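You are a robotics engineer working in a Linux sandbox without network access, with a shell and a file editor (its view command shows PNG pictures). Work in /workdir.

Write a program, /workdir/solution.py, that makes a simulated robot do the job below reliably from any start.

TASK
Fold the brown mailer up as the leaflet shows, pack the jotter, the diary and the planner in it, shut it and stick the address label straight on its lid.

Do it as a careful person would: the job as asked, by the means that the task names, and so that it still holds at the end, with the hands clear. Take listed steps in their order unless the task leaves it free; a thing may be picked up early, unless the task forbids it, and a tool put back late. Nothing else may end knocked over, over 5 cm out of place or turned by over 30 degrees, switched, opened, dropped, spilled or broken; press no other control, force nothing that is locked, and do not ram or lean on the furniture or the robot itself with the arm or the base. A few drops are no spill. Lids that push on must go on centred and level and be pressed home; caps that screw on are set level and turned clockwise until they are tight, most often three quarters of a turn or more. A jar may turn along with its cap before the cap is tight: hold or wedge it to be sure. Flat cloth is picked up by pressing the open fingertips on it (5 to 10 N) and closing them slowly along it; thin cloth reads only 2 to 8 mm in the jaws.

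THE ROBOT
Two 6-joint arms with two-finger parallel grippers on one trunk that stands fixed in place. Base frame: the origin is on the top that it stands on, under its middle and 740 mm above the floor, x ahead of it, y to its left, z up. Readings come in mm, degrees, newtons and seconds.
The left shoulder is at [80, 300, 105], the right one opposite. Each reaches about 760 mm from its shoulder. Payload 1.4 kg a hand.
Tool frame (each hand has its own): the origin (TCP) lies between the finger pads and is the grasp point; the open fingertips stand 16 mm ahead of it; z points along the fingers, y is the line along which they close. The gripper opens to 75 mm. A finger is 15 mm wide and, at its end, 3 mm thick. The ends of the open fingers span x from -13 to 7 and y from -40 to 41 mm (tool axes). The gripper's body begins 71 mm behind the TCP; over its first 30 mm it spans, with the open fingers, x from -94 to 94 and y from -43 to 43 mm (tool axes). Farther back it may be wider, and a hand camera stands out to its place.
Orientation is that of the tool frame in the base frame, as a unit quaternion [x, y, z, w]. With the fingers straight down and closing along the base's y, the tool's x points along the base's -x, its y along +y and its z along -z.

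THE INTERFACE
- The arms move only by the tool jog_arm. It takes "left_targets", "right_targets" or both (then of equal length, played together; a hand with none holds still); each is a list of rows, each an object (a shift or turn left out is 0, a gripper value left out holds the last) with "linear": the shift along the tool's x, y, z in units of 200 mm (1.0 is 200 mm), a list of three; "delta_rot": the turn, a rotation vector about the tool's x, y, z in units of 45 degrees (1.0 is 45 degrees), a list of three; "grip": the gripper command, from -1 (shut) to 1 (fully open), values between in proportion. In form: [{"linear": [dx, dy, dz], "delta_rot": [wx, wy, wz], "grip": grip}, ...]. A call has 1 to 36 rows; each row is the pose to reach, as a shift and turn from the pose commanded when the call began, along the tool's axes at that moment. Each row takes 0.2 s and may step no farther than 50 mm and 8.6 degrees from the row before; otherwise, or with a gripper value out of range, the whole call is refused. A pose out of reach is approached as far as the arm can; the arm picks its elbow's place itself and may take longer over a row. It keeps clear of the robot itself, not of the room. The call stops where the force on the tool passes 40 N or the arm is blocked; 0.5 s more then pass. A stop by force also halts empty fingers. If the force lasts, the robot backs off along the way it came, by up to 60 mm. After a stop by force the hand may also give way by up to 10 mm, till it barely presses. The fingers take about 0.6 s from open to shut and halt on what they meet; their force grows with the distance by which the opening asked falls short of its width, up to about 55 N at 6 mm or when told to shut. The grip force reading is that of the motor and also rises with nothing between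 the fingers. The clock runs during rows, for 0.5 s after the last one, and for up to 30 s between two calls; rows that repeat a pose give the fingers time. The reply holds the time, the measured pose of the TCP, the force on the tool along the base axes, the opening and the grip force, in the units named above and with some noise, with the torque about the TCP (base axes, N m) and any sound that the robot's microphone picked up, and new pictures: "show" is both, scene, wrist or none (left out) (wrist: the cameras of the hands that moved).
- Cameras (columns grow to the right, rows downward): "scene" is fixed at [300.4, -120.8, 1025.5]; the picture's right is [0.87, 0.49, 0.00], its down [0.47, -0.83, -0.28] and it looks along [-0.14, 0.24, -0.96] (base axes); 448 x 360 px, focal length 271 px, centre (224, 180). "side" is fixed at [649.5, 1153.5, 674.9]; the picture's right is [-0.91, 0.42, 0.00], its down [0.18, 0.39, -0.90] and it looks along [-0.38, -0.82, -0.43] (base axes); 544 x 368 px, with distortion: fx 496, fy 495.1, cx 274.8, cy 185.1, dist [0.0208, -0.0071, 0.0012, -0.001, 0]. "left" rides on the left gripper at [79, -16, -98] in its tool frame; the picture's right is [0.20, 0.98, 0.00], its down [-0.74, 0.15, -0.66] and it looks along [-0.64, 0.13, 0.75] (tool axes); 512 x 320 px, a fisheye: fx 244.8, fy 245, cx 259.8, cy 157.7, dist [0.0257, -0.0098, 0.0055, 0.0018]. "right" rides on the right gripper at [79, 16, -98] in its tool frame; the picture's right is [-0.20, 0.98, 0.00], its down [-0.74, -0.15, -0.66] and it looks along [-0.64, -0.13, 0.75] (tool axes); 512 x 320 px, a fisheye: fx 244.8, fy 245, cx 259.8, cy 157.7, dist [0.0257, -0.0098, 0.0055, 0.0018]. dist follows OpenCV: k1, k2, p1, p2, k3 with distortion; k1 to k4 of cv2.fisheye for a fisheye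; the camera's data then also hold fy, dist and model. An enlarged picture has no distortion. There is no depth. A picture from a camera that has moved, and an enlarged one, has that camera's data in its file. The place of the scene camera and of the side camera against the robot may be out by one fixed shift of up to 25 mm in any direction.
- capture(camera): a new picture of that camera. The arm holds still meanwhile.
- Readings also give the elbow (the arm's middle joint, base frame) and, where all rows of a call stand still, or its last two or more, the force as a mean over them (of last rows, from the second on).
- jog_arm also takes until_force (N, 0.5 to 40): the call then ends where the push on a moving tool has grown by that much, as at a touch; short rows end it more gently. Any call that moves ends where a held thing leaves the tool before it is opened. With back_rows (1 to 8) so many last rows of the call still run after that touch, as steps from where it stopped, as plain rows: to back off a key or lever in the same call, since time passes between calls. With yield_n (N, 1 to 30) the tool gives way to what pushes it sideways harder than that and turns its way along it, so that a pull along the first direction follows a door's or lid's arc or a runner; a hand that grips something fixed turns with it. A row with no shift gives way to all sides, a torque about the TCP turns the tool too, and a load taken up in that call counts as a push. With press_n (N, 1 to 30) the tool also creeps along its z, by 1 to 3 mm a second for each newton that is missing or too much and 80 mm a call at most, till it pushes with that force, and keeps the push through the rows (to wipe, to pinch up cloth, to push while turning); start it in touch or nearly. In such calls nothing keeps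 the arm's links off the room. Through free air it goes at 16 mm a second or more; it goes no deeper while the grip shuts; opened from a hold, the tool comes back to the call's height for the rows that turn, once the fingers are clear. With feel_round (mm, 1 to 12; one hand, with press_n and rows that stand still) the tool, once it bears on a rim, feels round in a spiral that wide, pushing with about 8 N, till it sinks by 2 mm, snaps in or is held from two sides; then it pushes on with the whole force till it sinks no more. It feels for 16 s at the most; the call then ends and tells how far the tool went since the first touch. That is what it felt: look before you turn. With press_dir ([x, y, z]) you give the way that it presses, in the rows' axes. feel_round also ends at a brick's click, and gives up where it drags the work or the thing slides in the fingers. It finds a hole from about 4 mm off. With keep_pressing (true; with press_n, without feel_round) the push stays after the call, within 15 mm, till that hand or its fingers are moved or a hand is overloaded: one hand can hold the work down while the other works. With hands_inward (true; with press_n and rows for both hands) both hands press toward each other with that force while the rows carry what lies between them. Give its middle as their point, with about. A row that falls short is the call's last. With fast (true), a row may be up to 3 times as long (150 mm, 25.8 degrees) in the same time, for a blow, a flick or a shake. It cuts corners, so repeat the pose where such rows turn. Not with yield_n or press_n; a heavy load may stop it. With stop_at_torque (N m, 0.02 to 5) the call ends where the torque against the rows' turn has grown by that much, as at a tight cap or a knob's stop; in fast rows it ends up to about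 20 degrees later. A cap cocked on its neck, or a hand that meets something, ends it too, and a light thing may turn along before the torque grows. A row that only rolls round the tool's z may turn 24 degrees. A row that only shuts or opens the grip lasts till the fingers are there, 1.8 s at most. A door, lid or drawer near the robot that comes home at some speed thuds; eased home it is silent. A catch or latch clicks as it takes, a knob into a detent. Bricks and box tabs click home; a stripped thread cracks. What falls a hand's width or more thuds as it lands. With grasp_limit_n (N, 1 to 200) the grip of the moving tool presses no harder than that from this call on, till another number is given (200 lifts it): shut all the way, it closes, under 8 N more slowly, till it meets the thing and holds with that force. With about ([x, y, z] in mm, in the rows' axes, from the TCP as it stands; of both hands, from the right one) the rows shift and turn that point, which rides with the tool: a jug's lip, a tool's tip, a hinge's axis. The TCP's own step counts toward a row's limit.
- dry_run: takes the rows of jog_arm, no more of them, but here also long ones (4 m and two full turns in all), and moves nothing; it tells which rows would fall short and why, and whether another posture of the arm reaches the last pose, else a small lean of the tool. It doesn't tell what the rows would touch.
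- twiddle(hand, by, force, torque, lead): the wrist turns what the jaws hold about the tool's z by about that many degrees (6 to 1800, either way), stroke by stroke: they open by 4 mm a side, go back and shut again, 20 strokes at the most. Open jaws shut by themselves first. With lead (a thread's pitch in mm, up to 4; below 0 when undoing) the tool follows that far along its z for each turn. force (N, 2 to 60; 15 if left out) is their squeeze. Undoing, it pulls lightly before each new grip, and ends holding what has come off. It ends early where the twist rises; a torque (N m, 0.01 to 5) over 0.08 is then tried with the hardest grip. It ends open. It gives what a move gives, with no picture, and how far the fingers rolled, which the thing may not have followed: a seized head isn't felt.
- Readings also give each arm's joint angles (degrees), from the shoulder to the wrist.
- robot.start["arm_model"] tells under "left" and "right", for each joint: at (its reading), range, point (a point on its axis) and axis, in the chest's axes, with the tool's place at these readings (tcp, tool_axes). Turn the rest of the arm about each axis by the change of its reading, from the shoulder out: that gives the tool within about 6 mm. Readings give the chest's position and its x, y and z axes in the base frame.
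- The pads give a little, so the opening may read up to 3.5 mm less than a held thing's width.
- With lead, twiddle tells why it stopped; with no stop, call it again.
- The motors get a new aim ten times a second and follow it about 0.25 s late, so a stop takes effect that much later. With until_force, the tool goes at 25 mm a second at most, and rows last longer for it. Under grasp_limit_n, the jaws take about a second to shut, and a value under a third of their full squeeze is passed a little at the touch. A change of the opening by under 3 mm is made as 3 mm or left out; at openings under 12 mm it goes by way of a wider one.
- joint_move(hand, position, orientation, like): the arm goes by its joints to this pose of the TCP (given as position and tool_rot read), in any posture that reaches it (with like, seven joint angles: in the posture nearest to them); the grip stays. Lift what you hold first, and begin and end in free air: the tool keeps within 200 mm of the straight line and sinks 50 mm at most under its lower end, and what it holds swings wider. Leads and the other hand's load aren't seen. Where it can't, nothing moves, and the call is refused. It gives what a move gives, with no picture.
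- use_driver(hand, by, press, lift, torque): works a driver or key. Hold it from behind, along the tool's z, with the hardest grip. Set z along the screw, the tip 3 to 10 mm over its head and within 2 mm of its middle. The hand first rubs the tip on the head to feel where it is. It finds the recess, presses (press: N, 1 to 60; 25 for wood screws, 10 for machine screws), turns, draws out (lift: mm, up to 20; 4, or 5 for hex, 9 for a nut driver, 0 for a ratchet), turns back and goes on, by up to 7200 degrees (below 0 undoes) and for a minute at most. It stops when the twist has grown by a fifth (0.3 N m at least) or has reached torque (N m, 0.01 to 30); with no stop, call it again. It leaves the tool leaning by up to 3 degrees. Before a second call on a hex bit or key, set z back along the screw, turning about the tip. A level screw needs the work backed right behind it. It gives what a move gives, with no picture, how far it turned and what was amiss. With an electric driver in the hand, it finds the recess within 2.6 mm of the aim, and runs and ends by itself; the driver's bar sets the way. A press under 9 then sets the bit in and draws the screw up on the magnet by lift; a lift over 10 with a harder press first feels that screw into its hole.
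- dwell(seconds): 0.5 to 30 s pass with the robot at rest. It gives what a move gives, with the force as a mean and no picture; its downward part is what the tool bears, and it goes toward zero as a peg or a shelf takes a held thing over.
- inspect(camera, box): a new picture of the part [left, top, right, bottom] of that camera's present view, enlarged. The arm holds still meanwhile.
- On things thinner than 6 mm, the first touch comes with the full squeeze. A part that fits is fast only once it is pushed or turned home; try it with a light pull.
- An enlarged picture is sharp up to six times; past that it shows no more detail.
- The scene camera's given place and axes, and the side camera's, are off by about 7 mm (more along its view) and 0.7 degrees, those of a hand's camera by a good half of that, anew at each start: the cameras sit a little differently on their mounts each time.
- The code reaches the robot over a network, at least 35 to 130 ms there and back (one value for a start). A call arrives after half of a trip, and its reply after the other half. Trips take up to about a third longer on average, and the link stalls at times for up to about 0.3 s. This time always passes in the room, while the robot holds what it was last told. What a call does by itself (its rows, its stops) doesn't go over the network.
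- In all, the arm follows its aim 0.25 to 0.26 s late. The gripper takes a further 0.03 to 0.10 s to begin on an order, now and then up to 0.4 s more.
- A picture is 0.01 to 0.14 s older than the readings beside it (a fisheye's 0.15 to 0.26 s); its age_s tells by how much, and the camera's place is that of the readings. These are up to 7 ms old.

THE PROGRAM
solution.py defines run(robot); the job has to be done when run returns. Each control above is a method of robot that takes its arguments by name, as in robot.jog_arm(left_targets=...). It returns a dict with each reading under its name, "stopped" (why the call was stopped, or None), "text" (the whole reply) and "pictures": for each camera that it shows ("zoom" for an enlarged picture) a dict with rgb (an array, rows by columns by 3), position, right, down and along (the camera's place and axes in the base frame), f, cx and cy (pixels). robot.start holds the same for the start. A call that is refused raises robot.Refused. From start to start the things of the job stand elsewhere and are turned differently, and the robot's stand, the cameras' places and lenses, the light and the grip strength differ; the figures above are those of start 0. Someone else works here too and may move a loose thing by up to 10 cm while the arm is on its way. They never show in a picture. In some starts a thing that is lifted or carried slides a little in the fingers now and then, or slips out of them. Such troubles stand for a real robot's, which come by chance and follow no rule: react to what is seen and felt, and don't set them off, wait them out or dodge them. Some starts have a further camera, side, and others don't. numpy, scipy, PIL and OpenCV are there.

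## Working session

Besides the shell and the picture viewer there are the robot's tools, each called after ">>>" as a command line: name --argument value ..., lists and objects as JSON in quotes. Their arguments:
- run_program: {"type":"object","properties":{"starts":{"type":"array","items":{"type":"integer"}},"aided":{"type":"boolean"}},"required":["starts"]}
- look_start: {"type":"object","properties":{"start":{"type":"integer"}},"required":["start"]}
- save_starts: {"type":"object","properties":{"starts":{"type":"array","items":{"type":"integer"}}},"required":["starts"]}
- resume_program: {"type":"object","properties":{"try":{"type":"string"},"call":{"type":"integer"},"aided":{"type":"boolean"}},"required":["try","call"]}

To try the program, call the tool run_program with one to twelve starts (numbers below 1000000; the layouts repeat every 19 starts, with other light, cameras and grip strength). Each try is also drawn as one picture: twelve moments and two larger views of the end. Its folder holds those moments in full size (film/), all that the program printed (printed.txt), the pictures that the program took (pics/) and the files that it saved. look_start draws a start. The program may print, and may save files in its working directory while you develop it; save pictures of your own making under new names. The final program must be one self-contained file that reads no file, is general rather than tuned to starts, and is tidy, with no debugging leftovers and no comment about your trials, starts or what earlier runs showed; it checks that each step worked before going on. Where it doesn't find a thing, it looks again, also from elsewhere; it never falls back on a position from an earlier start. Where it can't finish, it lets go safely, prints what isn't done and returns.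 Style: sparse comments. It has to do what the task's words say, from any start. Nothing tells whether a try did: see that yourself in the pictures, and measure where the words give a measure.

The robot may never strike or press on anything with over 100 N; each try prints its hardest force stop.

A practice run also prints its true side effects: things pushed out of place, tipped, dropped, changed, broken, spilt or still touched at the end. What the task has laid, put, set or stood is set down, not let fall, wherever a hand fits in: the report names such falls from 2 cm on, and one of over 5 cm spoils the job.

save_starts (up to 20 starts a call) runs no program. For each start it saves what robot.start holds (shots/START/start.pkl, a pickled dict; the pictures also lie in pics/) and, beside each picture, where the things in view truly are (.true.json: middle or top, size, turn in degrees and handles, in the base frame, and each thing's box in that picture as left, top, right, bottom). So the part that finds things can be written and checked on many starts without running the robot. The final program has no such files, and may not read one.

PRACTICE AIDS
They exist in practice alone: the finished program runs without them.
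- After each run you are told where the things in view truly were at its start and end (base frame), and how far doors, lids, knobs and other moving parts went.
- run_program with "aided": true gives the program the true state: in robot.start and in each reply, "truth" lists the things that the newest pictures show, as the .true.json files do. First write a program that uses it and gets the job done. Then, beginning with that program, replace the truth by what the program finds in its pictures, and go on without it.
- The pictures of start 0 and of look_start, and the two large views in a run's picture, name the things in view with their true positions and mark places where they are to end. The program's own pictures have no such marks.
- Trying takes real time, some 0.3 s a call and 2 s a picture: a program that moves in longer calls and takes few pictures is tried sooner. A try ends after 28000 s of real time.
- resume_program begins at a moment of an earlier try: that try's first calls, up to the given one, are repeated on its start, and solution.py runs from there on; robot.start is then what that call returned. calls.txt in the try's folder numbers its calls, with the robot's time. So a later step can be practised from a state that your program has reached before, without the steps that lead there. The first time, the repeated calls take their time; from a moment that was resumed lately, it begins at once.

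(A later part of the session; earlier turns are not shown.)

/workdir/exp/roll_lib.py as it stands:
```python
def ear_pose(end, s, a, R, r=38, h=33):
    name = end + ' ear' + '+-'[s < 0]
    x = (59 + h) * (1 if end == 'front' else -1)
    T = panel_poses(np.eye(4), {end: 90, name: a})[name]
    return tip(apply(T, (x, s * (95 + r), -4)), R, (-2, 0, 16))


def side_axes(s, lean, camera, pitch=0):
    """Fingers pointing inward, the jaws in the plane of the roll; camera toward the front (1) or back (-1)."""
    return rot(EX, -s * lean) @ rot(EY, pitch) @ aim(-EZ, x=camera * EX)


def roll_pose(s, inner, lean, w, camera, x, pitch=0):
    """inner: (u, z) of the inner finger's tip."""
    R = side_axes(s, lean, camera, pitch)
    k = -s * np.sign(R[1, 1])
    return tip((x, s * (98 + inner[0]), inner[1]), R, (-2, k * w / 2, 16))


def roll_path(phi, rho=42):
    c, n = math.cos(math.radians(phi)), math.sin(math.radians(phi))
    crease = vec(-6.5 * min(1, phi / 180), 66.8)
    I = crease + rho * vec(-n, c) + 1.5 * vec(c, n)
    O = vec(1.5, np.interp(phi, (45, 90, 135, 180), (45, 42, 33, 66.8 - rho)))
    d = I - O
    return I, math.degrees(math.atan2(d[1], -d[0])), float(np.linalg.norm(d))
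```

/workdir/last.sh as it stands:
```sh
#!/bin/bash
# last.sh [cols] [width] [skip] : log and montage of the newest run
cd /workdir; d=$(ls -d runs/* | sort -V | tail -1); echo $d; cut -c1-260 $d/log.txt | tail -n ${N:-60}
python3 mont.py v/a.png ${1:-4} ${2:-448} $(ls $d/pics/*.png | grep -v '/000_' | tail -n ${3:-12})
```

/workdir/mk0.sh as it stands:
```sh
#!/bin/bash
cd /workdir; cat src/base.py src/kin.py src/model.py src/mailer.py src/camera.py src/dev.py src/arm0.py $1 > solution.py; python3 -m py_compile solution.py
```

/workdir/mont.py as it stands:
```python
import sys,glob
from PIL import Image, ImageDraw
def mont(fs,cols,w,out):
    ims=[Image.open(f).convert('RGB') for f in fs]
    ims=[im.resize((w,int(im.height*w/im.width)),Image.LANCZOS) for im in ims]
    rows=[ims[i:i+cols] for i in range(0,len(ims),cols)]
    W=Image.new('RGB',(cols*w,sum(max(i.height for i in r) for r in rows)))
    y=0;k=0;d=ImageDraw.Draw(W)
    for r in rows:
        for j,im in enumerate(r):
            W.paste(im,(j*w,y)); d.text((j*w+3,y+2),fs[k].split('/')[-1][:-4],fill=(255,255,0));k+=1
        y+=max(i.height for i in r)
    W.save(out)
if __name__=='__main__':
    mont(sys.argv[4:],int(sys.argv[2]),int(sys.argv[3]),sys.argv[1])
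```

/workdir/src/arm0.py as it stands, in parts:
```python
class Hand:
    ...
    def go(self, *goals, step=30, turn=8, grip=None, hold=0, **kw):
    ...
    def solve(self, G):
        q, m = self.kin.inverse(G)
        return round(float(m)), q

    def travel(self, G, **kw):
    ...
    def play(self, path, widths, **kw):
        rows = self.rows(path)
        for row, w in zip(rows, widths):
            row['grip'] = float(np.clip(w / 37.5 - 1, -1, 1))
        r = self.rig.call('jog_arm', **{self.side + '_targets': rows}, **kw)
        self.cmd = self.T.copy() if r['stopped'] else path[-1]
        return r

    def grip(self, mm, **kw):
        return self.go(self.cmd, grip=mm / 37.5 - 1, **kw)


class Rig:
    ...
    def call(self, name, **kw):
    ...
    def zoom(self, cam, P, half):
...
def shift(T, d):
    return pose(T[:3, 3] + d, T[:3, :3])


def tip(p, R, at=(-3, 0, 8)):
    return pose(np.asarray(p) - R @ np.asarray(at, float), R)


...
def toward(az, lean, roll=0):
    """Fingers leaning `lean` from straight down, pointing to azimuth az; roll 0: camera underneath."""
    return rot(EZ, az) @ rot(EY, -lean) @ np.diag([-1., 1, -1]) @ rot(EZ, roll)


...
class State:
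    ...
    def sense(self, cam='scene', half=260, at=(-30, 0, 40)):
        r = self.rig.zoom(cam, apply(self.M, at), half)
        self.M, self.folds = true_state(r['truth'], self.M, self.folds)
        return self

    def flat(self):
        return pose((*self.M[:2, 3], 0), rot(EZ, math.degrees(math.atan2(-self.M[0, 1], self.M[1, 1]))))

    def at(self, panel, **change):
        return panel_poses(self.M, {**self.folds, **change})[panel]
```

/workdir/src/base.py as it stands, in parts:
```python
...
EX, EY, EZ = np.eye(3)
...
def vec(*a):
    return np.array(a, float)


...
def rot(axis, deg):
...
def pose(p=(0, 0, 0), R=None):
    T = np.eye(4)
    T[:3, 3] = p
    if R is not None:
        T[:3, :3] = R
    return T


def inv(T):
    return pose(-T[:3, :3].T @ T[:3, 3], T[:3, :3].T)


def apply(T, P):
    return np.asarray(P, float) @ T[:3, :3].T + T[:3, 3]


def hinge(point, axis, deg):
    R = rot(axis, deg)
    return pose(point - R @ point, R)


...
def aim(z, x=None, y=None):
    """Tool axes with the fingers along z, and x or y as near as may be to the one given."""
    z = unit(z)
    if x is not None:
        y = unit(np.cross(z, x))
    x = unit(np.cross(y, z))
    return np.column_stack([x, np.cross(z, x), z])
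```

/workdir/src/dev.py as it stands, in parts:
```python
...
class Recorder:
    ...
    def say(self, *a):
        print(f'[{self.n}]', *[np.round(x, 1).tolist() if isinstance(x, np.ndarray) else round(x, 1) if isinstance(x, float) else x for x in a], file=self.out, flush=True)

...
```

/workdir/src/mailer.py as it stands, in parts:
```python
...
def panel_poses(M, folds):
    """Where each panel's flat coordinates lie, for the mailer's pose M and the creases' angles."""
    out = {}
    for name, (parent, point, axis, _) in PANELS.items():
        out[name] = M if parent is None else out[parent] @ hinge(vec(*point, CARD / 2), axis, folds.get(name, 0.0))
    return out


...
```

>>> resume_program --try "016_start9" --call 86 --aided true

```text
start 9: the program ran to its end; ended at 213 s after 38 calls; force stops 0; side effects: none; picture: runs/021_start9/film.png
truly, at the start (base frame, mm): brown mailer middle [257.0, 202.0, 2.0], turned 94.0 degrees; jotter middle [284.0, -107.0, 8.0], turned 90.0 degrees; brown mailer inside top [253.0, 202.0, 3.0], turned 94.0 degrees; diary middle [173.0, -138.0, 8.0], turned 80.0 degrees; planner middle [7.0, -160.0, 8.0], turned 92.0 degrees; address label middle [253.0, 509.0, 75.0], turned 85.0 degrees; brown mailer right front ear middle [338.0, 330.0, 2.0], turned to -0.0 degrees (shut 90.0, open 0.0); brown mailer front wall middle [348.0, 209.0, 2.0], turned to -0.0 degrees (shut 90.0, open 0.0); brown mailer right outer wall middle [247.0, 333.0, 2.0], turned to -0.0 degrees (shut 90.0, open 0.0); brown mailer right wall top middle [244.0, 369.0, 2.0], turned to 0.0 degrees (shut 90.0, open 0.0); spare roller middle [208.0, -300.0, 17.0], turned 90.0 degrees; brown mailer right inner wall middle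 [241.0, 404.0, 2.0], turned to 0.0 degrees (shut 90.0, open 0.0); brown mailer left front ear middle [357.0, 89.0, 2.0], turned to -0.0 degrees (shut 90.0, open 0.0); brown mailer right back ear middle [158.0, 316.0, 2.0], turned to 0.0 degrees (shut 90.0, open 0.0); brown mailer back wall middle [166.0, 195.0, 2.0], turned to -0.0 degrees (shut 90.0, open 0.0); brown mailer left outer wall middle [267.0, 72.0, 2.0], turned to -0.0 degrees (shut 90.0, open 0.0)
truly, at the end (base frame, mm): brown mailer middle [302.0, 171.0, 2.0], turned 85.0 degrees; jotter middle [284.0, -107.0, 8.0], turned 90.0 degrees; brown mailer inside top [298.0, 172.0, 3.0], turned 85.0 degrees; diary middle [173.0, -138.0, 8.0], turned 80.0 degrees; planner middle [7.0, -160.0, 8.0], turned 92.0 degrees; address label middle [253.0, 509.0, 75.0], turned 85.0 degrees; brown mailer left back ear middle [222.0, 57.0, 31.0], turned to 0.5 degrees (shut 90.0, open 0.0); brown mailer left inner wall middle [283.0, -29.0, 9.0], turned to -1.1 degrees (shut 90.0, open 0.0); brown mailer left wall top middle [286.0, 5.0, 2.0], turned to 12.1 degrees (shut 90.0, open 0.0); brown mailer left lid wing middle [166.0, 73.0, 97.0], turned to 0.2 degrees (shut 90.0, open 0.0); brown mailer left outer wall middle [289.0, 41.0, 2.0], turned to -0.0 degrees (shut 90.0, open 0.0); brown mailer right inner wall middle [321.0, 373.0, 3.0], turned to 1.0 degrees (shut 90.0, open 0.0); brown mailer left front ear middle [356.0, 44.0, 32.0], turned to -1.2 degrees (shut 90.0, open 0.0); brown mailer right wall top middle [317.0, 338.0, 2.0], turned to 0.9 degrees (shut 90.0, open 0.0); brown mailer right front ear middle [378.0, 286.0, 32.0], turned to 0.6 degrees (shut 90.0, open 0.0); brown mailer right outer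 wall middle [314.0, 302.0, 2.0], turned to 0.0 degrees (shut 90.0, open 0.0)
truly, parts that move: brown mailer right front ear turns from 90 (shut) to 0 (open) degrees: -0 at the start, -1.2 to 0.6 on the way, 0.6 at the end; brown mailer front wall turns from 90 (shut) to 0 (open) degrees: -0 at the start, -0 to 88.8 on the way, 73.5 at the end; brown mailer right outer wall turns from 90 (shut) to 0 (open) degrees: -0 at the start, -0 to 2.2 on the way, 0 at the end; brown mailer right wall top turns from 90 (shut) to 0 (open) degrees: 0 at the start, 0 to 4.5 on the way, 0.9 at the end; brown mailer right inner wall turns from 90 (shut) to 0 (open) degrees: 0 at the start, 0 to 4 on the way, 1 at the end; brown mailer left front ear turns from 90 (shut) to 0 (open) degrees: -0 at the start, -1.3 to -0 on the way, -1.2 at the end; brown mailer right back ear turns from 90 (shut) to 0 (open) degrees: 0 at the start, -4.2 to 1 on the way, -4.2 at the end; brown mailer back wall turns from 90 (shut) to 0 (open) degrees: -0 at the start, -2.3 to 87.9 on the way, 72.8 at the end
```

```bash
cd /workdir && ./last.sh 4 360 12
```

```text
runs/021_start9
[3] zoom scene M[233, 194, 2] yaw97 tilt0 FW=89 RFE=-1 LFE=-1
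[4] jog_a l 160.3 [369.9, 217.7, 41.0] F [-4.4, 1.4, 6.5] M [-5.0, 24.0, 2.0] q [14.0, 17.0, 104.0, 61.0, 75.0, -76.0] o 2.2 
[5] jog_a l 162.8 [394.0, 244.1, 97.9] F [-3.7, -0.6, -0.6] M [27.0, -8.0, -6.0] q [0.0, 26.0, 81.0, 88.0, 57.0, -97.0] o 2.2 
[6] zoom scene M[326, 185, 70] yaw88 tilt20 FW=73 ROW=2 RWT=4 RIW=4 LFE=-1 BW=-1 RBE=1
[6] ear [326.4, 184.9, 69.7] [-19.4, -7.4, -0.9] (16, array([  78.74470998,    4.88890275,  158.85779577,  -59.14255469,
        106.99930425, -101.20964947]))
[7] jog_a r 163.9 [331.4, -153.2, 118.5] F [-0.4, -0.0, -0.1] M [3.0, 0.0, 2.0] q [30.0, 19.0, 84.0, 78.0, 92.0, -0.0] o 39.5 
[7] travel margin 18 minz 103.4 23
[8] jog_a r 169.0 [208.2, 28.6, 191.3] F [0.3, 0.5, 2.8] M [-3.0, 7.0, 3.0] q [82.0, -25.0, 153.0, -22.0, 110.0, -100.0] o 39.5 
[9] jog_a r 170.4 [207.0, 28.7, 113.2] F [-1.5, 0.1, 2.9] M [-4.0, 1.0, -5.0] q [82.0, -6.0, 165.0, -54.0, 110.0, -100.0] o 39.5 
[11] jog_a r 172.0 [222.7, 59.3, 103.1] F [-0.9, -1.8, 1.2] M [3.0, 2.0, -4.0] q [79.0, 4.0, 159.0, -58.0, 107.0, -101.0] o 39.5 
[13] jog_a r 173.4 [223.3, 59.2, 102.5] F [-1.0, -1.9, 0.8] M [5.0, 4.0, -1.0] q [79.0, 4.0, 158.0, -58.0, 108.0, -101.0] o 2.2 
[14] jog_a l 175.0 [394.8, 241.4, 99.2] F [-1.3, 0.3, -0.4] M [4.0, -1.0, -3.0] q [0.0, 26.0, 81.0, 88.0, 56.0, -97.0] o 60.5 
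[15] jog_a l 175.8 [395.3, 242.5, 100.4] F [-2.5, -0.8, -0.7] M [-2.0, -3.0, 4.0] q [0.0, 26.0, 80.0, 88.0, 56.0, -97.0] o 60.5 {'left hand out of rea': 'row 1 (row 1: joint 4 at its end (1 is at the shoulder); sho'}
[15] travel margin 8 minz 100.4 16
[16] jog_a l 179.5 [329.8, 400.9, 139.8] F [4.7, 1.9, 0.7] M [-6.0, -2.0, 0.0] q [-18.0, 13.0, 87.0, 80.0, 90.0, -18.0] o 60.5 
[17] zoom scene M[322, 194, 68] yaw87 tilt17 LBE=6 LWT=12 LIW=-1 RIW=1 RWT=1
[18] jog_a r 181.8 [254.8, 34.6, 94.3] F [0.6, 1.7, -0.2] M [-14.0, -30.0, -1.0] q [65.0, -8.0, 157.0, -42.0, 88.0, -57.0] o 2.2 
[19] jog_a r 184.0 [258.4, 32.5, 107.3] F [2.6, 0.0, 1.6] M [-27.0, -41.0, -24.0] q [56.0, -12.0, 145.0, -17.0, 74.0, -34.0] o 2.2 
[20] zoom scene M[331, 163, 21] yaw86 tilt46 LBE=-4 LOW=1 LWT=12 LIW=-1 RBE=1 RIW=1 BW=18 RWT=1 L=-72
[21] zoom side M[331, 163, 21] yaw86 tilt46 LBE=-4 LOW=1 LWT=12 LIW=-1 RBE=1 RIW=1 BW=18 RWT=1 L=-72
[22] jog_a r 186.4 [249.5, 39.0, 94.5] F [1.3, -0.5, 0.7] M [-2.0, -27.0, -4.0] q [45.0, -2.0, 136.0, -10.0, 48.0, -12.0] o 2.2 
[23] zoom scene M[312, 176, 24] yaw85 tilt28 LOW=1 LWT=12 LIW=-1 RIW=1 RBE=1 RWT=1 RLW=1 LFE=-1
[24] zoom side M[312, 176, 24] yaw85 tilt28 LOW=1 LWT=12 LIW=-1 RIW=1 RBE=1 RWT=1 RLW=1 LFE=-1
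[25] jog_a r 188.8 [262.7, 37.9, 76.2] F [-1.4, -0.7, 1.8] M [13.0, -26.0, -17.0] q [36.0, 16.0, 127.0, -11.0, 26.0, 9.0] o 2.2 
[26] zoom scene M[310, 178, 17] yaw85 tilt22 LBE=2 LOW=1 LWT=12 LIW=-1 RLW=1 LFE=-1 RIW=1 RBE=1 RWT=1
[27] zoom side M[310, 178, 17] yaw85 tilt22 LBE=2 LOW=1 LWT=12 LIW=-1 RLW=1 LFE=-1 RIW=1 RBE=1 RWT=1
[28] jog_a r 191.1 [270.5, 37.0, 63.6] F [1.3, -2.5, 7.4] M [-46.0, -63.0, -17.0] q [33.0, 31.0, 126.0, -38.0, 12.0, 44.0] o 2.5 
[29] zoom scene M[309, 182, 22] yaw85 tilt23 LWT=12 LIW=-1 LFE=-1 RLW=1 RIW=1 RBE=-3 RWT=1
[30] zoom side M[309, 182, 22] yaw85 tilt23 LWT=12 LIW=-1 LFE=-1 RLW=1 RIW=1 RBE=-3 RWT=1
[32] jog_a r 209.4 [239.6, 35.4, 87.4] F [3.2, 1.6, -0.1] M [2.0, 4.0, -3.0] q [44.0, -0.0, 135.0, -8.0, 43.0, -8.0] o 2.2 
[33] zoom scene M[298, 173, 22] yaw86 tilt20 LWT=12 LIW=-1 RIW=1 LFE=-1 RLW=1 RWT=1 BW=88
[34] jog_a r 210.4 [231.5, 35.3, 77.9] F [1.0, 1.0, -0.3] M [4.0, -1.0, 1.0] q [47.0, -2.0, 140.0, -13.0, 48.0, -10.0] o 2.2 
[35] jog_a r 211.8 [230.7, 35.0, 77.7] F [1.1, 0.2, -0.2] M [1.0, -3.0, 3.0] q [47.0, -2.0, 140.0, -13.0, 48.0, -10.0] o 49.8 
[36] zoom scene M[302, 171, 2] yaw85 tilt0 LWT=12 LIW=-1 LFE=-1 RIW=1 BW=73 RWT=1 L=-37
[37] jog_a r 212.8 [235.1, -9.4, 98.7] F [2.2, 2.6, 0.2] M [1.0, -6.0, -9.0] q [39.0, -12.0, 141.0, -0.0, 42.0, -16.0] o 49.8 
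[38] zoom scene M[302, 171, 2] yaw85 tilt0 LIW=-1 LWT=12 RIW=1 LFE=-1 RWT=1
```

View /workdir/v/a.png

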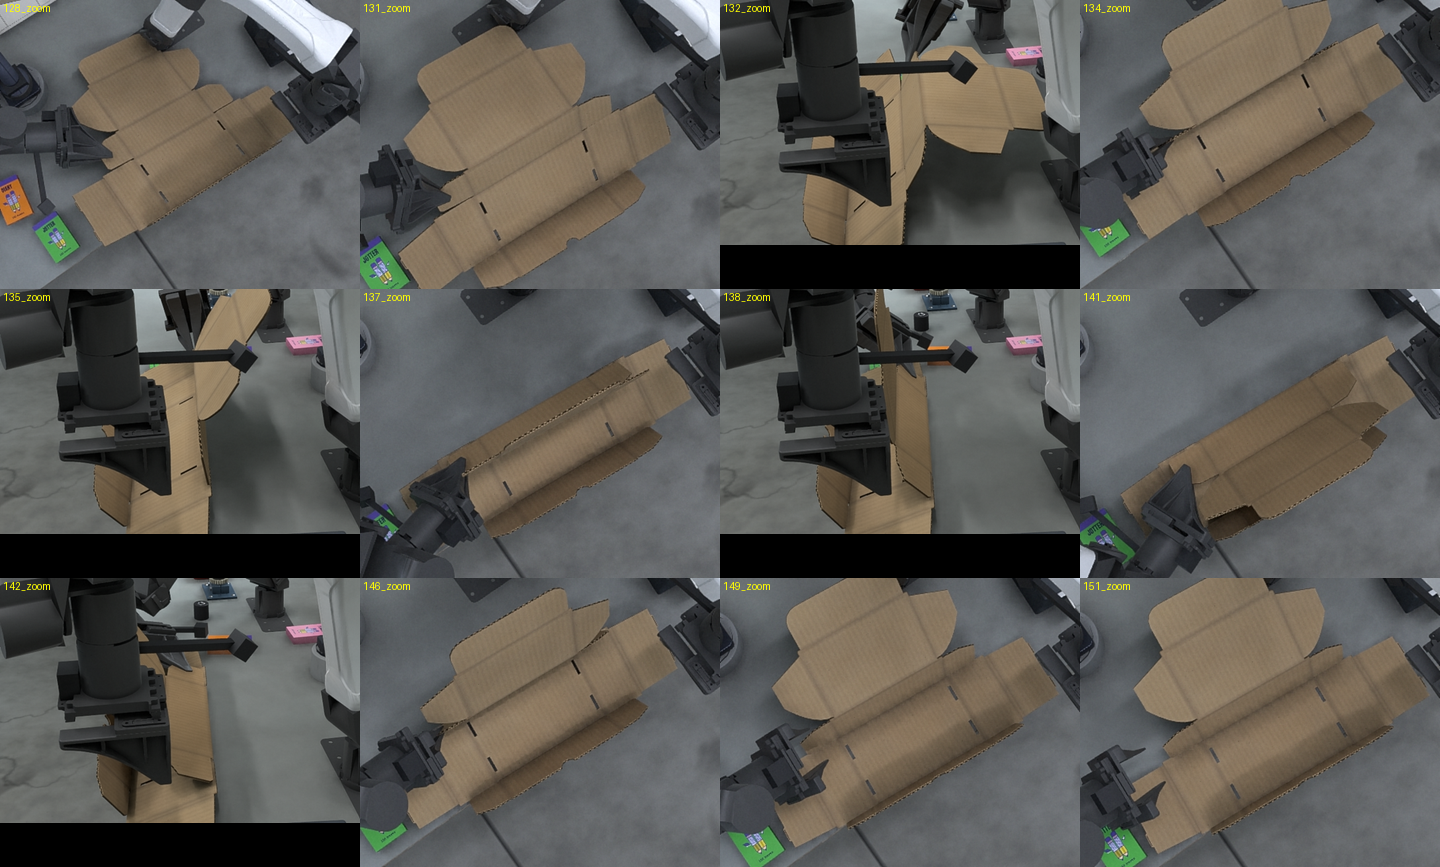

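```bash
cd /workdir
cat exp/roll_lib.py > exp/e10.py; cat >> exp/e10.py <<'E'


def main(rig, L, R, say):
    S = State(rig, pose((302, 171, 0), rot(EZ, -5)))
    S.folds = {'front': 78, 'back': 73, 'lid': -37}
    S.sense(half=150, at=(60, 0, 30))
    M = S.flat()
    R.go(shift(R.cmd, (0, -40, 60)), grip=-1)
    G0 = pose((102, 50, 1.5), aim(rot(EZ, 195) @ EX, y=-EZ))
    H = lambda a: panel_poses(M, {'front': a})['front'] @ G0
    say(S.folds, L.solve(H(88)), L.solve(shift(H(88), (0, 0, 60))))
    L.travel(shift(H(88), (8, 0, 70)))
    L.go(shift(H(88), (8, 0, 0)), step=15)
    L.grip(0, hold=2)
    L.go(shift(H(88), (0, 0, -2)), hold=1)
    S.sense(half=150, at=(0, -100, 30))
    for end in ('front', 'back'):
        M = S.flat()
        name = end + ' ear-'
        x = 92 if end == 'front' else -92
        ear = lambda a: tip(apply(S.at(name, **{name: a}), (x, -133, -4)), M[:3, :3] @ toward(90, 35, 0), (-2, 0, 16))
        R.travel(ear(-25) @ pose((0, 0, -70)))
        R.go(ear(-25))
        R.go(*[ear(a) for a in range(-10, 141, 10)], hold=1)
        rig.call('dwell', seconds=5)
        R.go(*[ear(a) for a in range(130, 39, -15)], hold=1)
        R.go(R.cmd @ pose((0, 0, -70)))
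        S.sense(half=150, at=(0, -100, 30))
    M = S.flat()
    held = L.cmd
    L.go(M @ hinge(vec(0, 236, 0), -EX, 9) @ inv(M) @ held, step=8, hold=1)
    S.sense(half=150, at=(0, -100, 30))
    P = lambda I, l, w: M @ roll_pose(-1, I, l, w, -1, -5)
    R.travel(P((175, 100), 62, 0))
    R.go(P((165, 32), 62, 0), P((105, 26), 62, 0), step=15)
    L.go(held, step=8, hold=1)
    R.go(*[P((105 * math.cos(math.radians(a)), 105 * math.sin(math.radians(a))), 60 - a / 10, 0) for a in range(15, 96, 8)], hold=1)
    def shot():
        S.sense(half=130, at=(-20, -100, 40))
        rig.zoom('side', apply(M, (0, -100, 50)), 130)
    shot()
    ws = [10, 20, 30, 40, 50, 58, 58]
    R.play([P((-9, 104), 50 + w / 8, w) for w in ws], ws)
    def roll(a, b):
        steps = [roll_path(p) for p in range(a, b + 1, 5)]
        steps += steps[-1:] * 2
        R.play([P(I, min(l, 58), w) for I, l, w in steps], [w for I, l, w in steps])
    roll(20, 120)
    shot()
    roll(125, 180)
    shot()
    say(R.grip(0, hold=3)['text'][:600])
    shot()
    R.grip(40, hold=3)
    R.go(shift(R.cmd, (0, -30, 70)))
    L.grip(40, hold=3)
    L.go(shift(L.cmd, (0, 0, 60)))
    shot()
E
./mk0.sh exp/e10.py; tail -1 runs/021*/calls.txt
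```

```text
124 212.9 s inspect
```

>>> resume_program --try "021_start9" --call 123 --aided true

```text
start 9: the program ran to its end; ended at 283 s after 47 calls; force stops 0; side effects: order flap is still touched; picture: runs/022_start9/film.png
truly, at the start (base frame, mm): brown mailer middle [257.0, 202.0, 2.0], turned 94.0 degrees; jotter middle [284.0, -107.0, 8.0], turned 90.0 degrees; brown mailer inside top [253.0, 202.0, 3.0], turned 94.0 degrees; diary middle [173.0, -138.0, 8.0], turned 80.0 degrees; planner middle [7.0, -160.0, 8.0], turned 92.0 degrees; address label middle [253.0, 509.0, 75.0], turned 85.0 degrees; brown mailer right front ear middle [338.0, 330.0, 2.0], turned to -0.0 degrees (shut 90.0, open 0.0); brown mailer front wall middle [348.0, 209.0, 2.0], turned to -0.0 degrees (shut 90.0, open 0.0); brown mailer right outer wall middle [247.0, 333.0, 2.0], turned to -0.0 degrees (shut 90.0, open 0.0); brown mailer right wall top middle [244.0, 369.0, 2.0], turned to 0.0 degrees (shut 90.0, open 0.0); spare roller middle [208.0, -300.0, 17.0], turned 90.0 degrees; brown mailer right inner wall middle [241.0, 404.0, 2.0], turned to 0.0 degrees (shut 90.0, open 0.0); brown mailer left front ear middle [357.0, 89.0, 2.0], turned to -0.0 degrees (shut 90.0, open 0.0); brown mailer right back ear middle [158.0, 316.0, 2.0], turned to 0.0 degrees (shut 90.0, open 0.0); brown mailer back wall middle [166.0, 195.0, 2.0], turned to -0.0 degrees (shut 90.0, open 0.0); brown mailer left outer wall middle [267.0, 72.0, 2.0], turned to -0.0 degrees (shut 90.0, open 0.0)
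truly, at the end (base frame, mm): brown mailer middle [310.0, 176.0, 2.0], turned 86.0 degrees; jotter middle [284.0, -107.0, 8.0], turned 90.0 degrees; brown mailer inside top [306.0, 177.0, 3.0], turned 86.0 degrees; diary middle [173.0, -138.0, 8.0], turned 80.0 degrees; planner middle [7.0, -160.0, 8.0], turned 92.0 degrees; address label middle [253.0, 509.0, 75.0], turned 85.0 degrees; brown mailer front wall middle [374.0, 172.0, 33.0], turned to 80.7 degrees (shut 90.0, open 0.0); brown mailer left front ear middle [341.0, 76.0, 37.0], turned to 82.9 degrees (shut 90.0, open 0.0); brown mailer left back ear middle [240.0, 60.0, 33.0], turned to 10.1 degrees (shut 90.0, open 0.0); brown mailer right front ear middle [381.0, 293.0, 32.0], turned to 0.5 degrees (shut 90.0, open 0.0); brown mailer left outer wall middle [301.0, 46.0, 2.0], turned to 0.0 degrees (shut 90.0, open 0.0); brown mailer left inner wall middle [297.0, -14.0, 29.0], turned to -0.2 degrees (shut 90.0, open 0.0); brown mailer left wall top middle [298.0, 11.0, 4.0], turned to 45.5 degrees (shut 90.0, open 0.0); brown mailer left lid wing middle [183.0, 73.0, 101.0], turned to -1.4 degrees (shut 90.0, open 0.0); brown mailer right outer wall middle [318.0, 307.0, 2.0], turned to 0.4 degrees (shut 90.0, open 0.0); brown mailer back wall middle [243.0, 181.0, 33.0], turned to 76.9 degrees (shut 90.0, open 0.0)
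truly, parts that move: brown mailer right front ear turns from 90 (shut) to 0 (open) degrees: -0 at the start, -1.2 to 0.9 on the way, 0.5 at the end; brown mailer front wall turns from 90 (shut) to 0 (open) degrees: -0 at the start, -0 to 92.4 on the way, 80.7 at the end; brown mailer right outer wall turns from 90 (shut) to 0 (open) degrees: -0 at the start, -0 to 2.4 on the way, 0.4 at the end; brown mailer right wall top turns from 90 (shut) to 0 (open) degrees: 0 at the start, 0 to 5.4 on the way, 1.3 at the end; brown mailer right inner wall turns from 90 (shut) to 0 (open) degrees: 0 at the start, 0 to 4 on the way, 1 at the end; brown mailer left front ear turns from 90 (shut) to 0 (open) degrees: -0 at the start, -1.3 to 142.2 on the way, 82.9 at the end; brown mailer right back ear turns from 90 (shut) to 0 (open) degrees: 0 at the start, -4.2 to 1 on the way, -1.8 at the end; brown mailer back wall turns from 90 (shut) to 0 (open) degrees: -0 at the start, -2.3 to 98 on the way, 76.9 at the end
```

```bash
cd /workdir && ./last.sh 4 400 12 | grep -v "travel margin [0-9]" | cut -c1-200; grep -h -i "sound\|click" runs/022*/log.txt | cut -c1-300 | head
```

```text
runs/022_start9
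[7] jog_a l 220.5 [372.5, 215.7, 44.6] F [-0.1, -0.8, 1.5] M [23.0, 7.0, 43.0] q [15.0, 15.0, 105.0, 60.0, 75.0, -78.0] o 2.2 
[8] jog_a l 221.4 [370.5, 214.9, 43.8] F [3.3, -1.7, 5.4] M [24.0, 6.0, 44.0] q [15.0, 14.0, 107.0, 58.0, 75.0, -78.0] o 2.2 
[9] zoom scene M[309, 168, 2] yaw88 tilt1 FW=91 RWT=1 BW=69 RBE=-1 LIW=-1 RIW=1
[10] jog_a r 224.0 [384.1, -11.5, 104.3] F [2.4, 0.9, 1.1] M [-1.0, 1.0, -2.0] q [35.0, 21.0, 86.0, 50.0, 63.0, -48.0] o 0.0 
[11] jog_a r 225.2 [385.2, 29.7, 47.4] F [-1.7, -1.3, 0.8] M [0.0, 2.0, 2.0] q [40.0, 28.0, 89.0, 38.0, 64.0, -43.0] o 0.0 
[12] jog_a r 229.1 [335.2, 84.0, 46.0] F [-2.4, -3.5, -0.4] M [-3.0, -7.0, 0.0] q [50.0, 29.0, 89.0, 34.0, 70.0, -33.0] o 0.0 
[14] jog_a r 236.8 [343.5, 30.9, 46.6] F [-1.3, -0.6, -1.5] M [1.0, -1.0, -5.0] q [44.0, 22.0, 100.0, 32.0, 66.0, -39.0] o 0.0 
[15] jog_a r 238.0 [342.6, -9.8, 101.8] F [0.3, 0.9, -2.9] M [-4.0, -2.0, -4.0] q [40.0, 14.0, 97.0, 45.0, 64.0, -44.0] o 0.0 
[16] zoom scene M[309, 168, 3] yaw88 tilt2 FW=91 LIW=-1 LWT=12 LFE=83 RWT=1 BW=69
[17] jog_a r 239.6 [211.7, -7.9, 95.6] F [0.9, 1.4, 0.8] M [0.0, 5.0, 9.0] q [57.0, -6.0, 120.0, 35.0, 72.0, -27.0] o 0.0 
[18] jog_a r 240.8 [212.5, 31.5, 40.6] F [1.5, -1.8, 2.9] M [5.0, 9.0, 2.0] q [61.0, 5.0, 123.0, 21.0, 75.0, -23.0] o 0.0 
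[19] jog_a r 244.7 [247.1, 63.8, 48.7] F [-4.9, -11.4, 3.6] M [37.0, -14.0, 3.0] q [59.0, 19.0, 102.0, 36.0, 73.0, -25.0] o 0.0 
[21] jog_a r 252.4 [251.5, 31.4, 54.0] F [1.4, 1.9, 0.5] M [0.0, 0.0, 2.0] q [55.0, 8.0, 115.0, 26.0, 71.0, -29.0] o 0.0 
[22] jog_a r 253.6 [251.4, -8.1, 112.2] F [-0.1, 0.5, -2.2] M [2.0, -5.0, -7.0] q [51.0, -1.0, 112.0, 41.0, 70.0, -32.0] o 0.0 
[23] zoom scene M[317, 182, 3] yaw85 tilt2 FW=92 LBE=10 LIW=-1 ROW=1 LLW=-2 LWT=12 LOW=-2 BW=78 RWT=1
[24] jog_a l 255.2 [378.3, 227.7, 72.6] F [1.4, -2.4, 0.3] M [54.0, -4.0, 46.0] q [9.0, 12.0, 103.0, 64.0, 68.0, -84.0] o 2.2 
[25] zoom scene M[319, 172, 36] yaw88 tilt12 FW=86 LIW=-1 RFE=1 LBE=10 LWT=12 LOW=-2 ROW=2 LLW=-2 BW=92 LFE=83
[26] jog_a r 258.5 [284.0, -103.7, 106.6] F [2.9, -0.1, 0.2] M [-6.0, -4.0, -3.0] q [10.0, -4.0, 134.0, 23.0, 32.0, 30.0] o 0.0 
[27] jog_a r 261.1 [289.2, -33.6, 33.8] F [-2.0, -1.2, 0.7] M [-1.0, 4.0, 1.0] q [24.0, 12.0, 142.0, -16.0, 39.0, 49.0] o 0.0 
[28] jog_a l 262.6 [372.2, 215.1, 45.3] F [2.2, -1.6, 7.0] M [35.0, 11.0, 3.0] q [15.0, 14.0, 106.0, 58.0, 76.0, -80.0] o 2.2 
[29] jog_a r 265.6 [298.2, 82.5, 115.1] F [-2.2, -2.2, -0.8] M [2.0, -1.0, 4.0] q [43.0, 14.0, 110.0, 14.0, 58.0, 60.0] o 0.0 
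[30] zoom scene M[308, 171, 7] yaw85 tilt4 FW=92 LFE=83 LBE=10 ROW=2 LLW=-2 LWT=46 BW=79
[31] zoom side M[308, 171, 7] yaw85 tilt4 FW=92 LFE=83 LBE=10 ROW=2 LLW=-2 LWT=46 BW=79
[32] jog_a r 267.7 [298.3, 66.4, 89.2] F [0.3, -0.1, 1.7] M [-1.0, -2.0, -2.0] q [40.0, 13.0, 122.0, -2.0, 54.0, 61.0] o 57.7 
[33] jog_a r 272.9 [300.7, 101.3, 57.0] F [-1.7, -2.0, -0.4] M [-1.0, 4.0, -1.0] q [52.0, 39.0, 69.0, 60.0, 82.0, 57.0] o 43.7 
[34] zoom scene M[308, 171, 7] yaw85 tilt4 LFE=99 FW=92 LBE=10 BW=78 LWT=46 ROW=2 LLW=-2
[35] zoom side M[308, 171, 7] yaw85 tilt4 LFE=99 FW=92 LBE=10 BW=78 LWT=46 ROW=2 LLW=-2
[36] jog_a r 274.9 [300.4, 97.3, 48.8] F [-2.1, -3.5, -0.6] M [1.0, 4.0, -3.0] q [54.0, 50.0, 50.0, 77.0, 89.0, 58.0] o 25.8 {'right hand out of re': 'row 7 (row 7: the arm would meet the other arm; s
[37] zoom scene M[308, 171, 7] yaw85 tilt4 LFE=104 FW=92 LBE=10 LWT=46 BW=78 ROW=2 RWT=1
[38] zoom side M[308, 171, 7] yaw85 tilt4 LFE=104 FW=92 LBE=10 LWT=46 BW=78 ROW=2 RWT=1
[39] jog_a r 276.6 [296.5, 87.3, 47.8] F [-2.4, -6.4, -0.3] M [37.0, 8.0, -29.0] q [54.0, 51.0, 50.0, 80.0, 89.0, 59.0] o 2.0 
[39] clock: 276.6
left_position: [372.4, 220.2, 44.9]
left_tool_rot: [0.731, 0.673, -0.09, 0.072]
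left_contact_force: [1.4, 3.1, 4.8]
left_mean force: [0.8, 2.49, 4.53]
left_torque: [-0.16, 0.02, 0.08]
left_opening: 2.2
left_grip_force: 49.7
left_joint angles: [15.1, 13.5, 0.0, 106.6, 58.4, 76.9, -79.4]
left_elbow: [139.1, 278.8, 362.0]
right_position: [296.5, 87.3, 47.8]
right_tool_rot: [0.045, 0.999, 0.002, -0.009]
right_contact_force: [-1.3, -6.9, 1.0]
right_mean force: [-2.43, -6.39, -0.34]
right_torque: [0.37, 0.08, -0.29]
right_opening: 2.0
right_grip_force: 50.0
right_joint angles: [53.5, 50
[40] zoom scene M[310, 176, 5] yaw86 tilt3 LFE=92 FW=92 LBE=10 LWT=46 ROW=1 BW=79 LLW=-1
[41] zoom side M[310, 176, 5] yaw86 tilt3 LFE=92 FW=92 LBE=10 LWT=46 ROW=2 BW=79 LLW=-1
[42] jog_a r 278.4 [300.7, 96.4, 47.4] F [-1.4, -2.9, -0.8] M [-4.0, 1.0, -4.0] q [54.0, 51.0, 50.0, 78.0, 89.0, 58.0] o 40.0 
[43] jog_a r 279.6 [301.0, 64.3, 114.9] F [4.4, 5.6, 1.0] M [-3.0, -3.0, 0.0] q [51.0, 44.0, 46.0, 88.0, 89.0, 56.0] o 40.0 
[44] jog_a l 282.0 [372.6, 221.2, 45.0] F [0.2, 0.0, 0.8] M [5.0, -2.0, 2.0] q [15.0, 14.0, 107.0, 58.0, 77.0, -79.0] o 40.0 
[45] jog_a l 282.9 [367.7, 216.5, 101.3] F [-1.8, -0.6, -3.2] M [1.0, -2.0, 2.0] q [15.0, 12.0, 96.0, 72.0, 75.0, -80.0] o 40.0 
[46] zoom scene M[310, 176, 2] yaw86 tilt0 FW=81 LFE=83 LBE=10 LWT=46 LLW=-1 BW=77
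[47] zoom side M[310, 176, 2] yaw86 tilt0 FW=81 LFE=83 LBE=10 LWT=46 LLW=-1 BW=77
```

View /workdir/v/a.png

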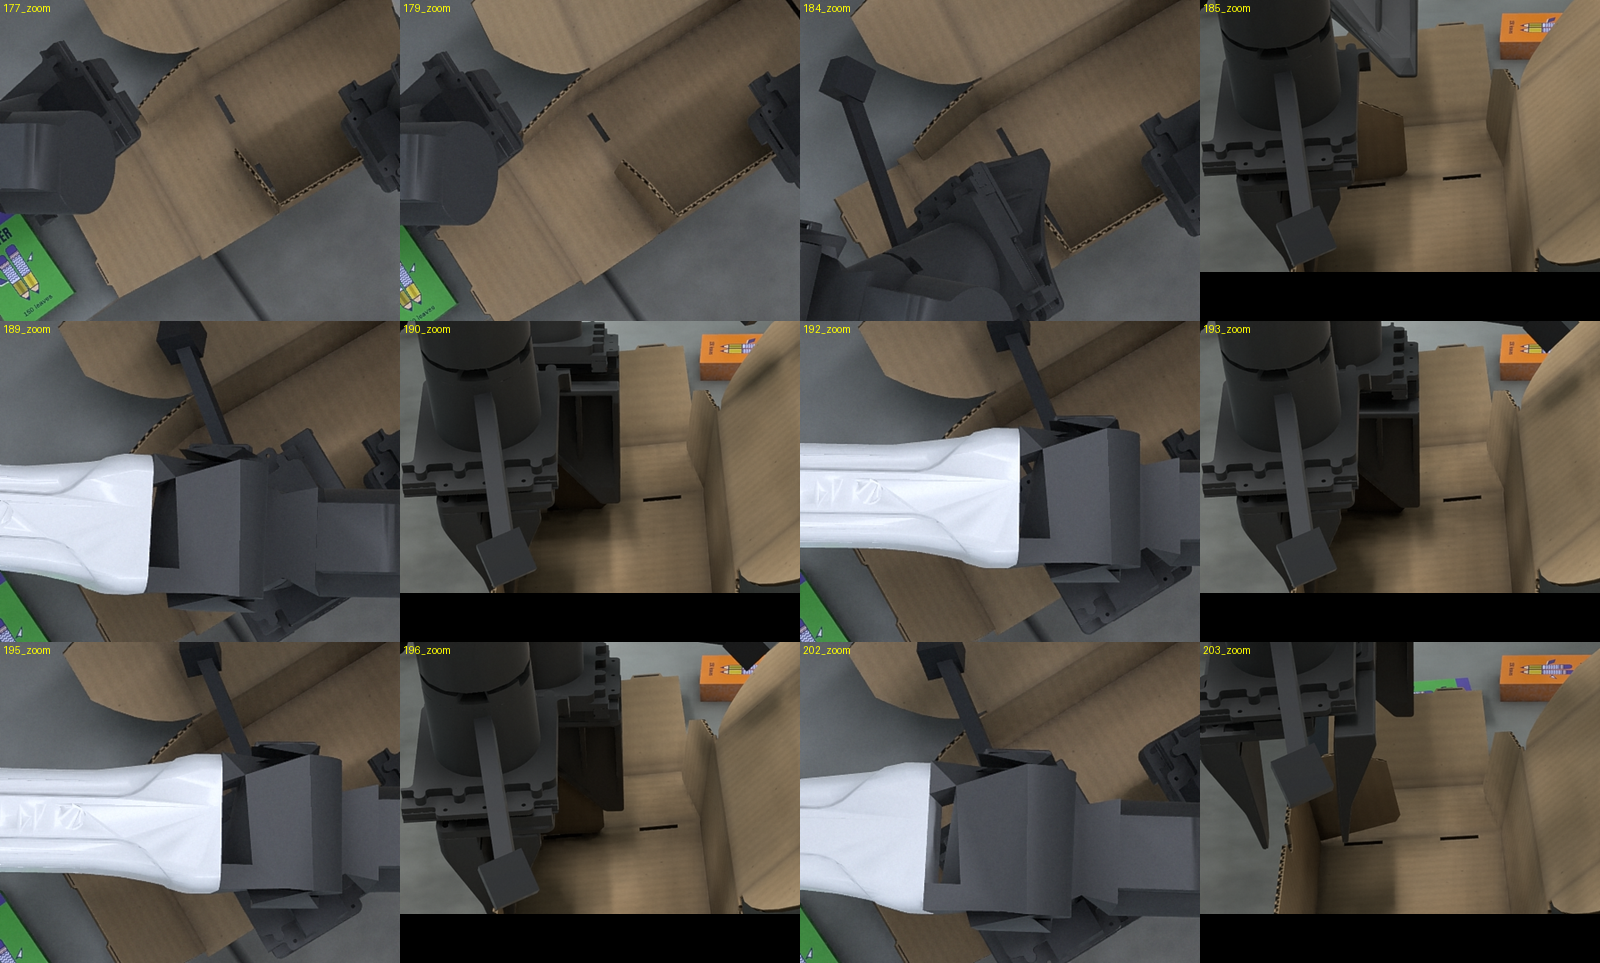

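```bash
cd /workdir
python3 mont.py v/a.png 4 420 $(ls runs/004_start1/pics/*.png | grep -v 000_ | head -8); ls runs/004_start1/pics | head -40; cat runs/004_start1/pics/*_left.json | head -c 700
```

```text
000_left.json
000_left.png
000_right.json
000_right.png
000_scene.json
000_scene.png
000_side.json
000_side.png
002_zoom.json
002_zoom.png
003_zoom.json
003_zoom.png
004_zoom.json
004_zoom.png
005_zoom.json
005_zoom.png
006_zoom.json
006_zoom.png
007_zoom.json
007_zoom.png
008_zoom.json
008_zoom.png
010_right.json
010_right.png
015_left.json
015_left.png
018_left.json
018_left.png
022_left.json
022_left.png
025_left.json
025_left.png
028_left.json
028_left.png
032_left.json
032_left.png
035_zoom.json
035_zoom.png
036_zoom.json
036_zoom.png
{"position": [320.2, 281.7, 229.4], "right": [-0.2066, 0.9784, 0.0019], "down": [0.7345, 0.1538, 0.6611], "along": [0.6465, 0.138, -0.7503], "f": 244.8, "cx": 259.8, "cy": 157.7, "fy": 245.0, "dist": [0.0257, -0.0098, 0.0055, 0.0018], "model": "fisheye", "age_s": 0.166}{"position": [251.0, 210.6, 238.1], "right": [0.1396, 0.9902, -0.0], "down": [0.7466, -0.1052, 0.657], "along": [0.6506, -0.0917, -0.7539], "f": 244.8, "cx": 259.8, "cy": 157.7, "fy": 245.0, "dist": [0.0257, -0.0098, 0.0055, 0.0018], "model": "fisheye", "age_s": 0.168}{"position": [190.0, 156.9, 237.6], "right": [0.477, 0.8789, 0.0034], "down": [0.6626, -0.3621, 0.6556], "along": [0.5775, -0.3105, -0.7551], "f": 244.8, "cx": 2
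```

View /workdir/v/a.png

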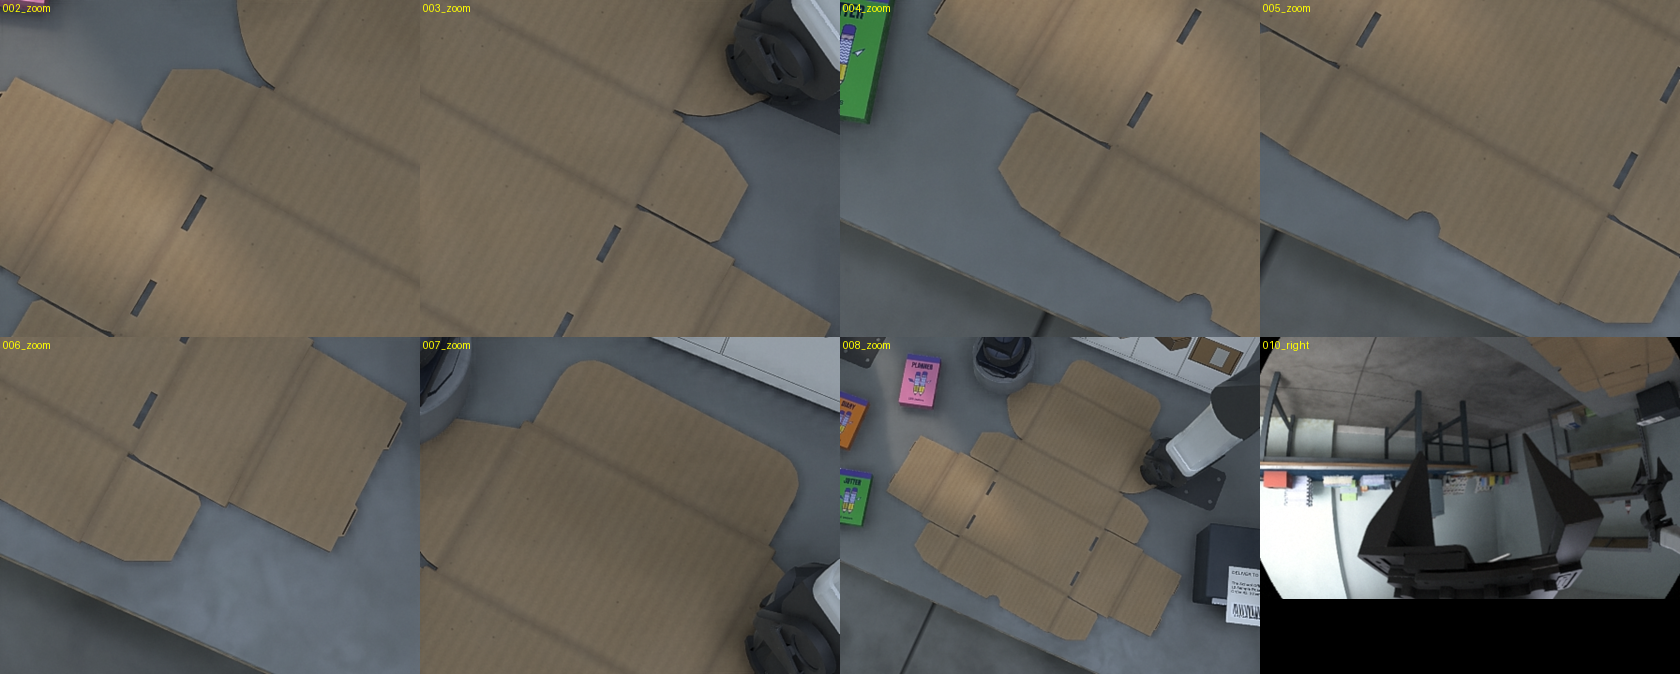

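>>> save_starts --starts '[100,101,102,103,104,105,106,107,108,109,110,111,112,113,114,115,116,117,118]'

```text
shots/100: start.pkl, pics/000_scene.true.json, pics/000_right.true.json, pics/000_left.true.json, pics/000_side.true.json
shots/101: start.pkl, pics/000_scene.true.json, pics/000_right.true.json, pics/000_left.true.json, pics/000_side.true.json
shots/102: start.pkl, pics/000_scene.true.json, pics/000_right.true.json, pics/000_left.true.json, pics/000_side.true.json
shots/103: start.pkl, pics/000_scene.true.json, pics/000_right.true.json, pics/000_left.true.json, pics/000_side.true.json
shots/104: start.pkl, pics/000_scene.true.json, pics/000_right.true.json, pics/000_left.true.json, pics/000_side.true.json
shots/105: start.pkl, pics/000_scene.true.json, pics/000_right.true.json, pics/000_left.true.json, pics/000_side.true.json
shots/106: start.pkl, pics/000_scene.true.json, pics/000_right.true.json, pics/000_left.true.json, pics/000_side.true.json
shots/107: start.pkl, pics/000_scene.true.json, pics/000_right.true.json, pics/000_left.true.json, pics/000_side.true.json
shots/108: start.pkl, pics/000_scene.true.json, pics/000_right.true.json, pics/000_left.true.json, pics/000_side.true.json
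shots/109: start.pkl, pics/000_scene.true.json, pics/000_right.true.json, pics/000_left.true.json, pics/000_side.true.json
shots/110: start.pkl, pics/000_scene.true.json, pics/000_right.true.json, pics/000_left.true.json, pics/000_side.true.json
shots/111: start.pkl, pics/000_scene.true.json, pics/000_right.true.json, pics/000_left.true.json, pics/000_side.true.json
shots/112: start.pkl, pics/000_scene.true.json, pics/000_right.true.json, pics/000_left.true.json, pics/000_side.true.json
shots/113: start.pkl, pics/000_scene.true.json, pics/000_right.true.json, pics/000_left.true.json, pics/000_side.true.json
shots/114: start.pkl, pics/000_scene.true.json, pics/000_right.true.json, pics/000_left.true.json, pics/000_side.true.json
shots/115: start.pkl, pics/000_scene.true.json, pics/000_right.true.json, pics/000_left.true.json, pics/000_side.true.json
shots/116: start.pkl, pics/000_scene.true.json, pics/000_right.true.json, pics/000_left.true.json, pics/000_side.true.json
shots/117: start.pkl, pics/000_scene.true.json, pics/000_right.true.json, pics/000_left.true.json, pics/000_side.true.json
shots/118: start.pkl, pics/000_scene.true.json, pics/000_right.true.json, pics/000_left.true.json, pics/000_side.true.json
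```

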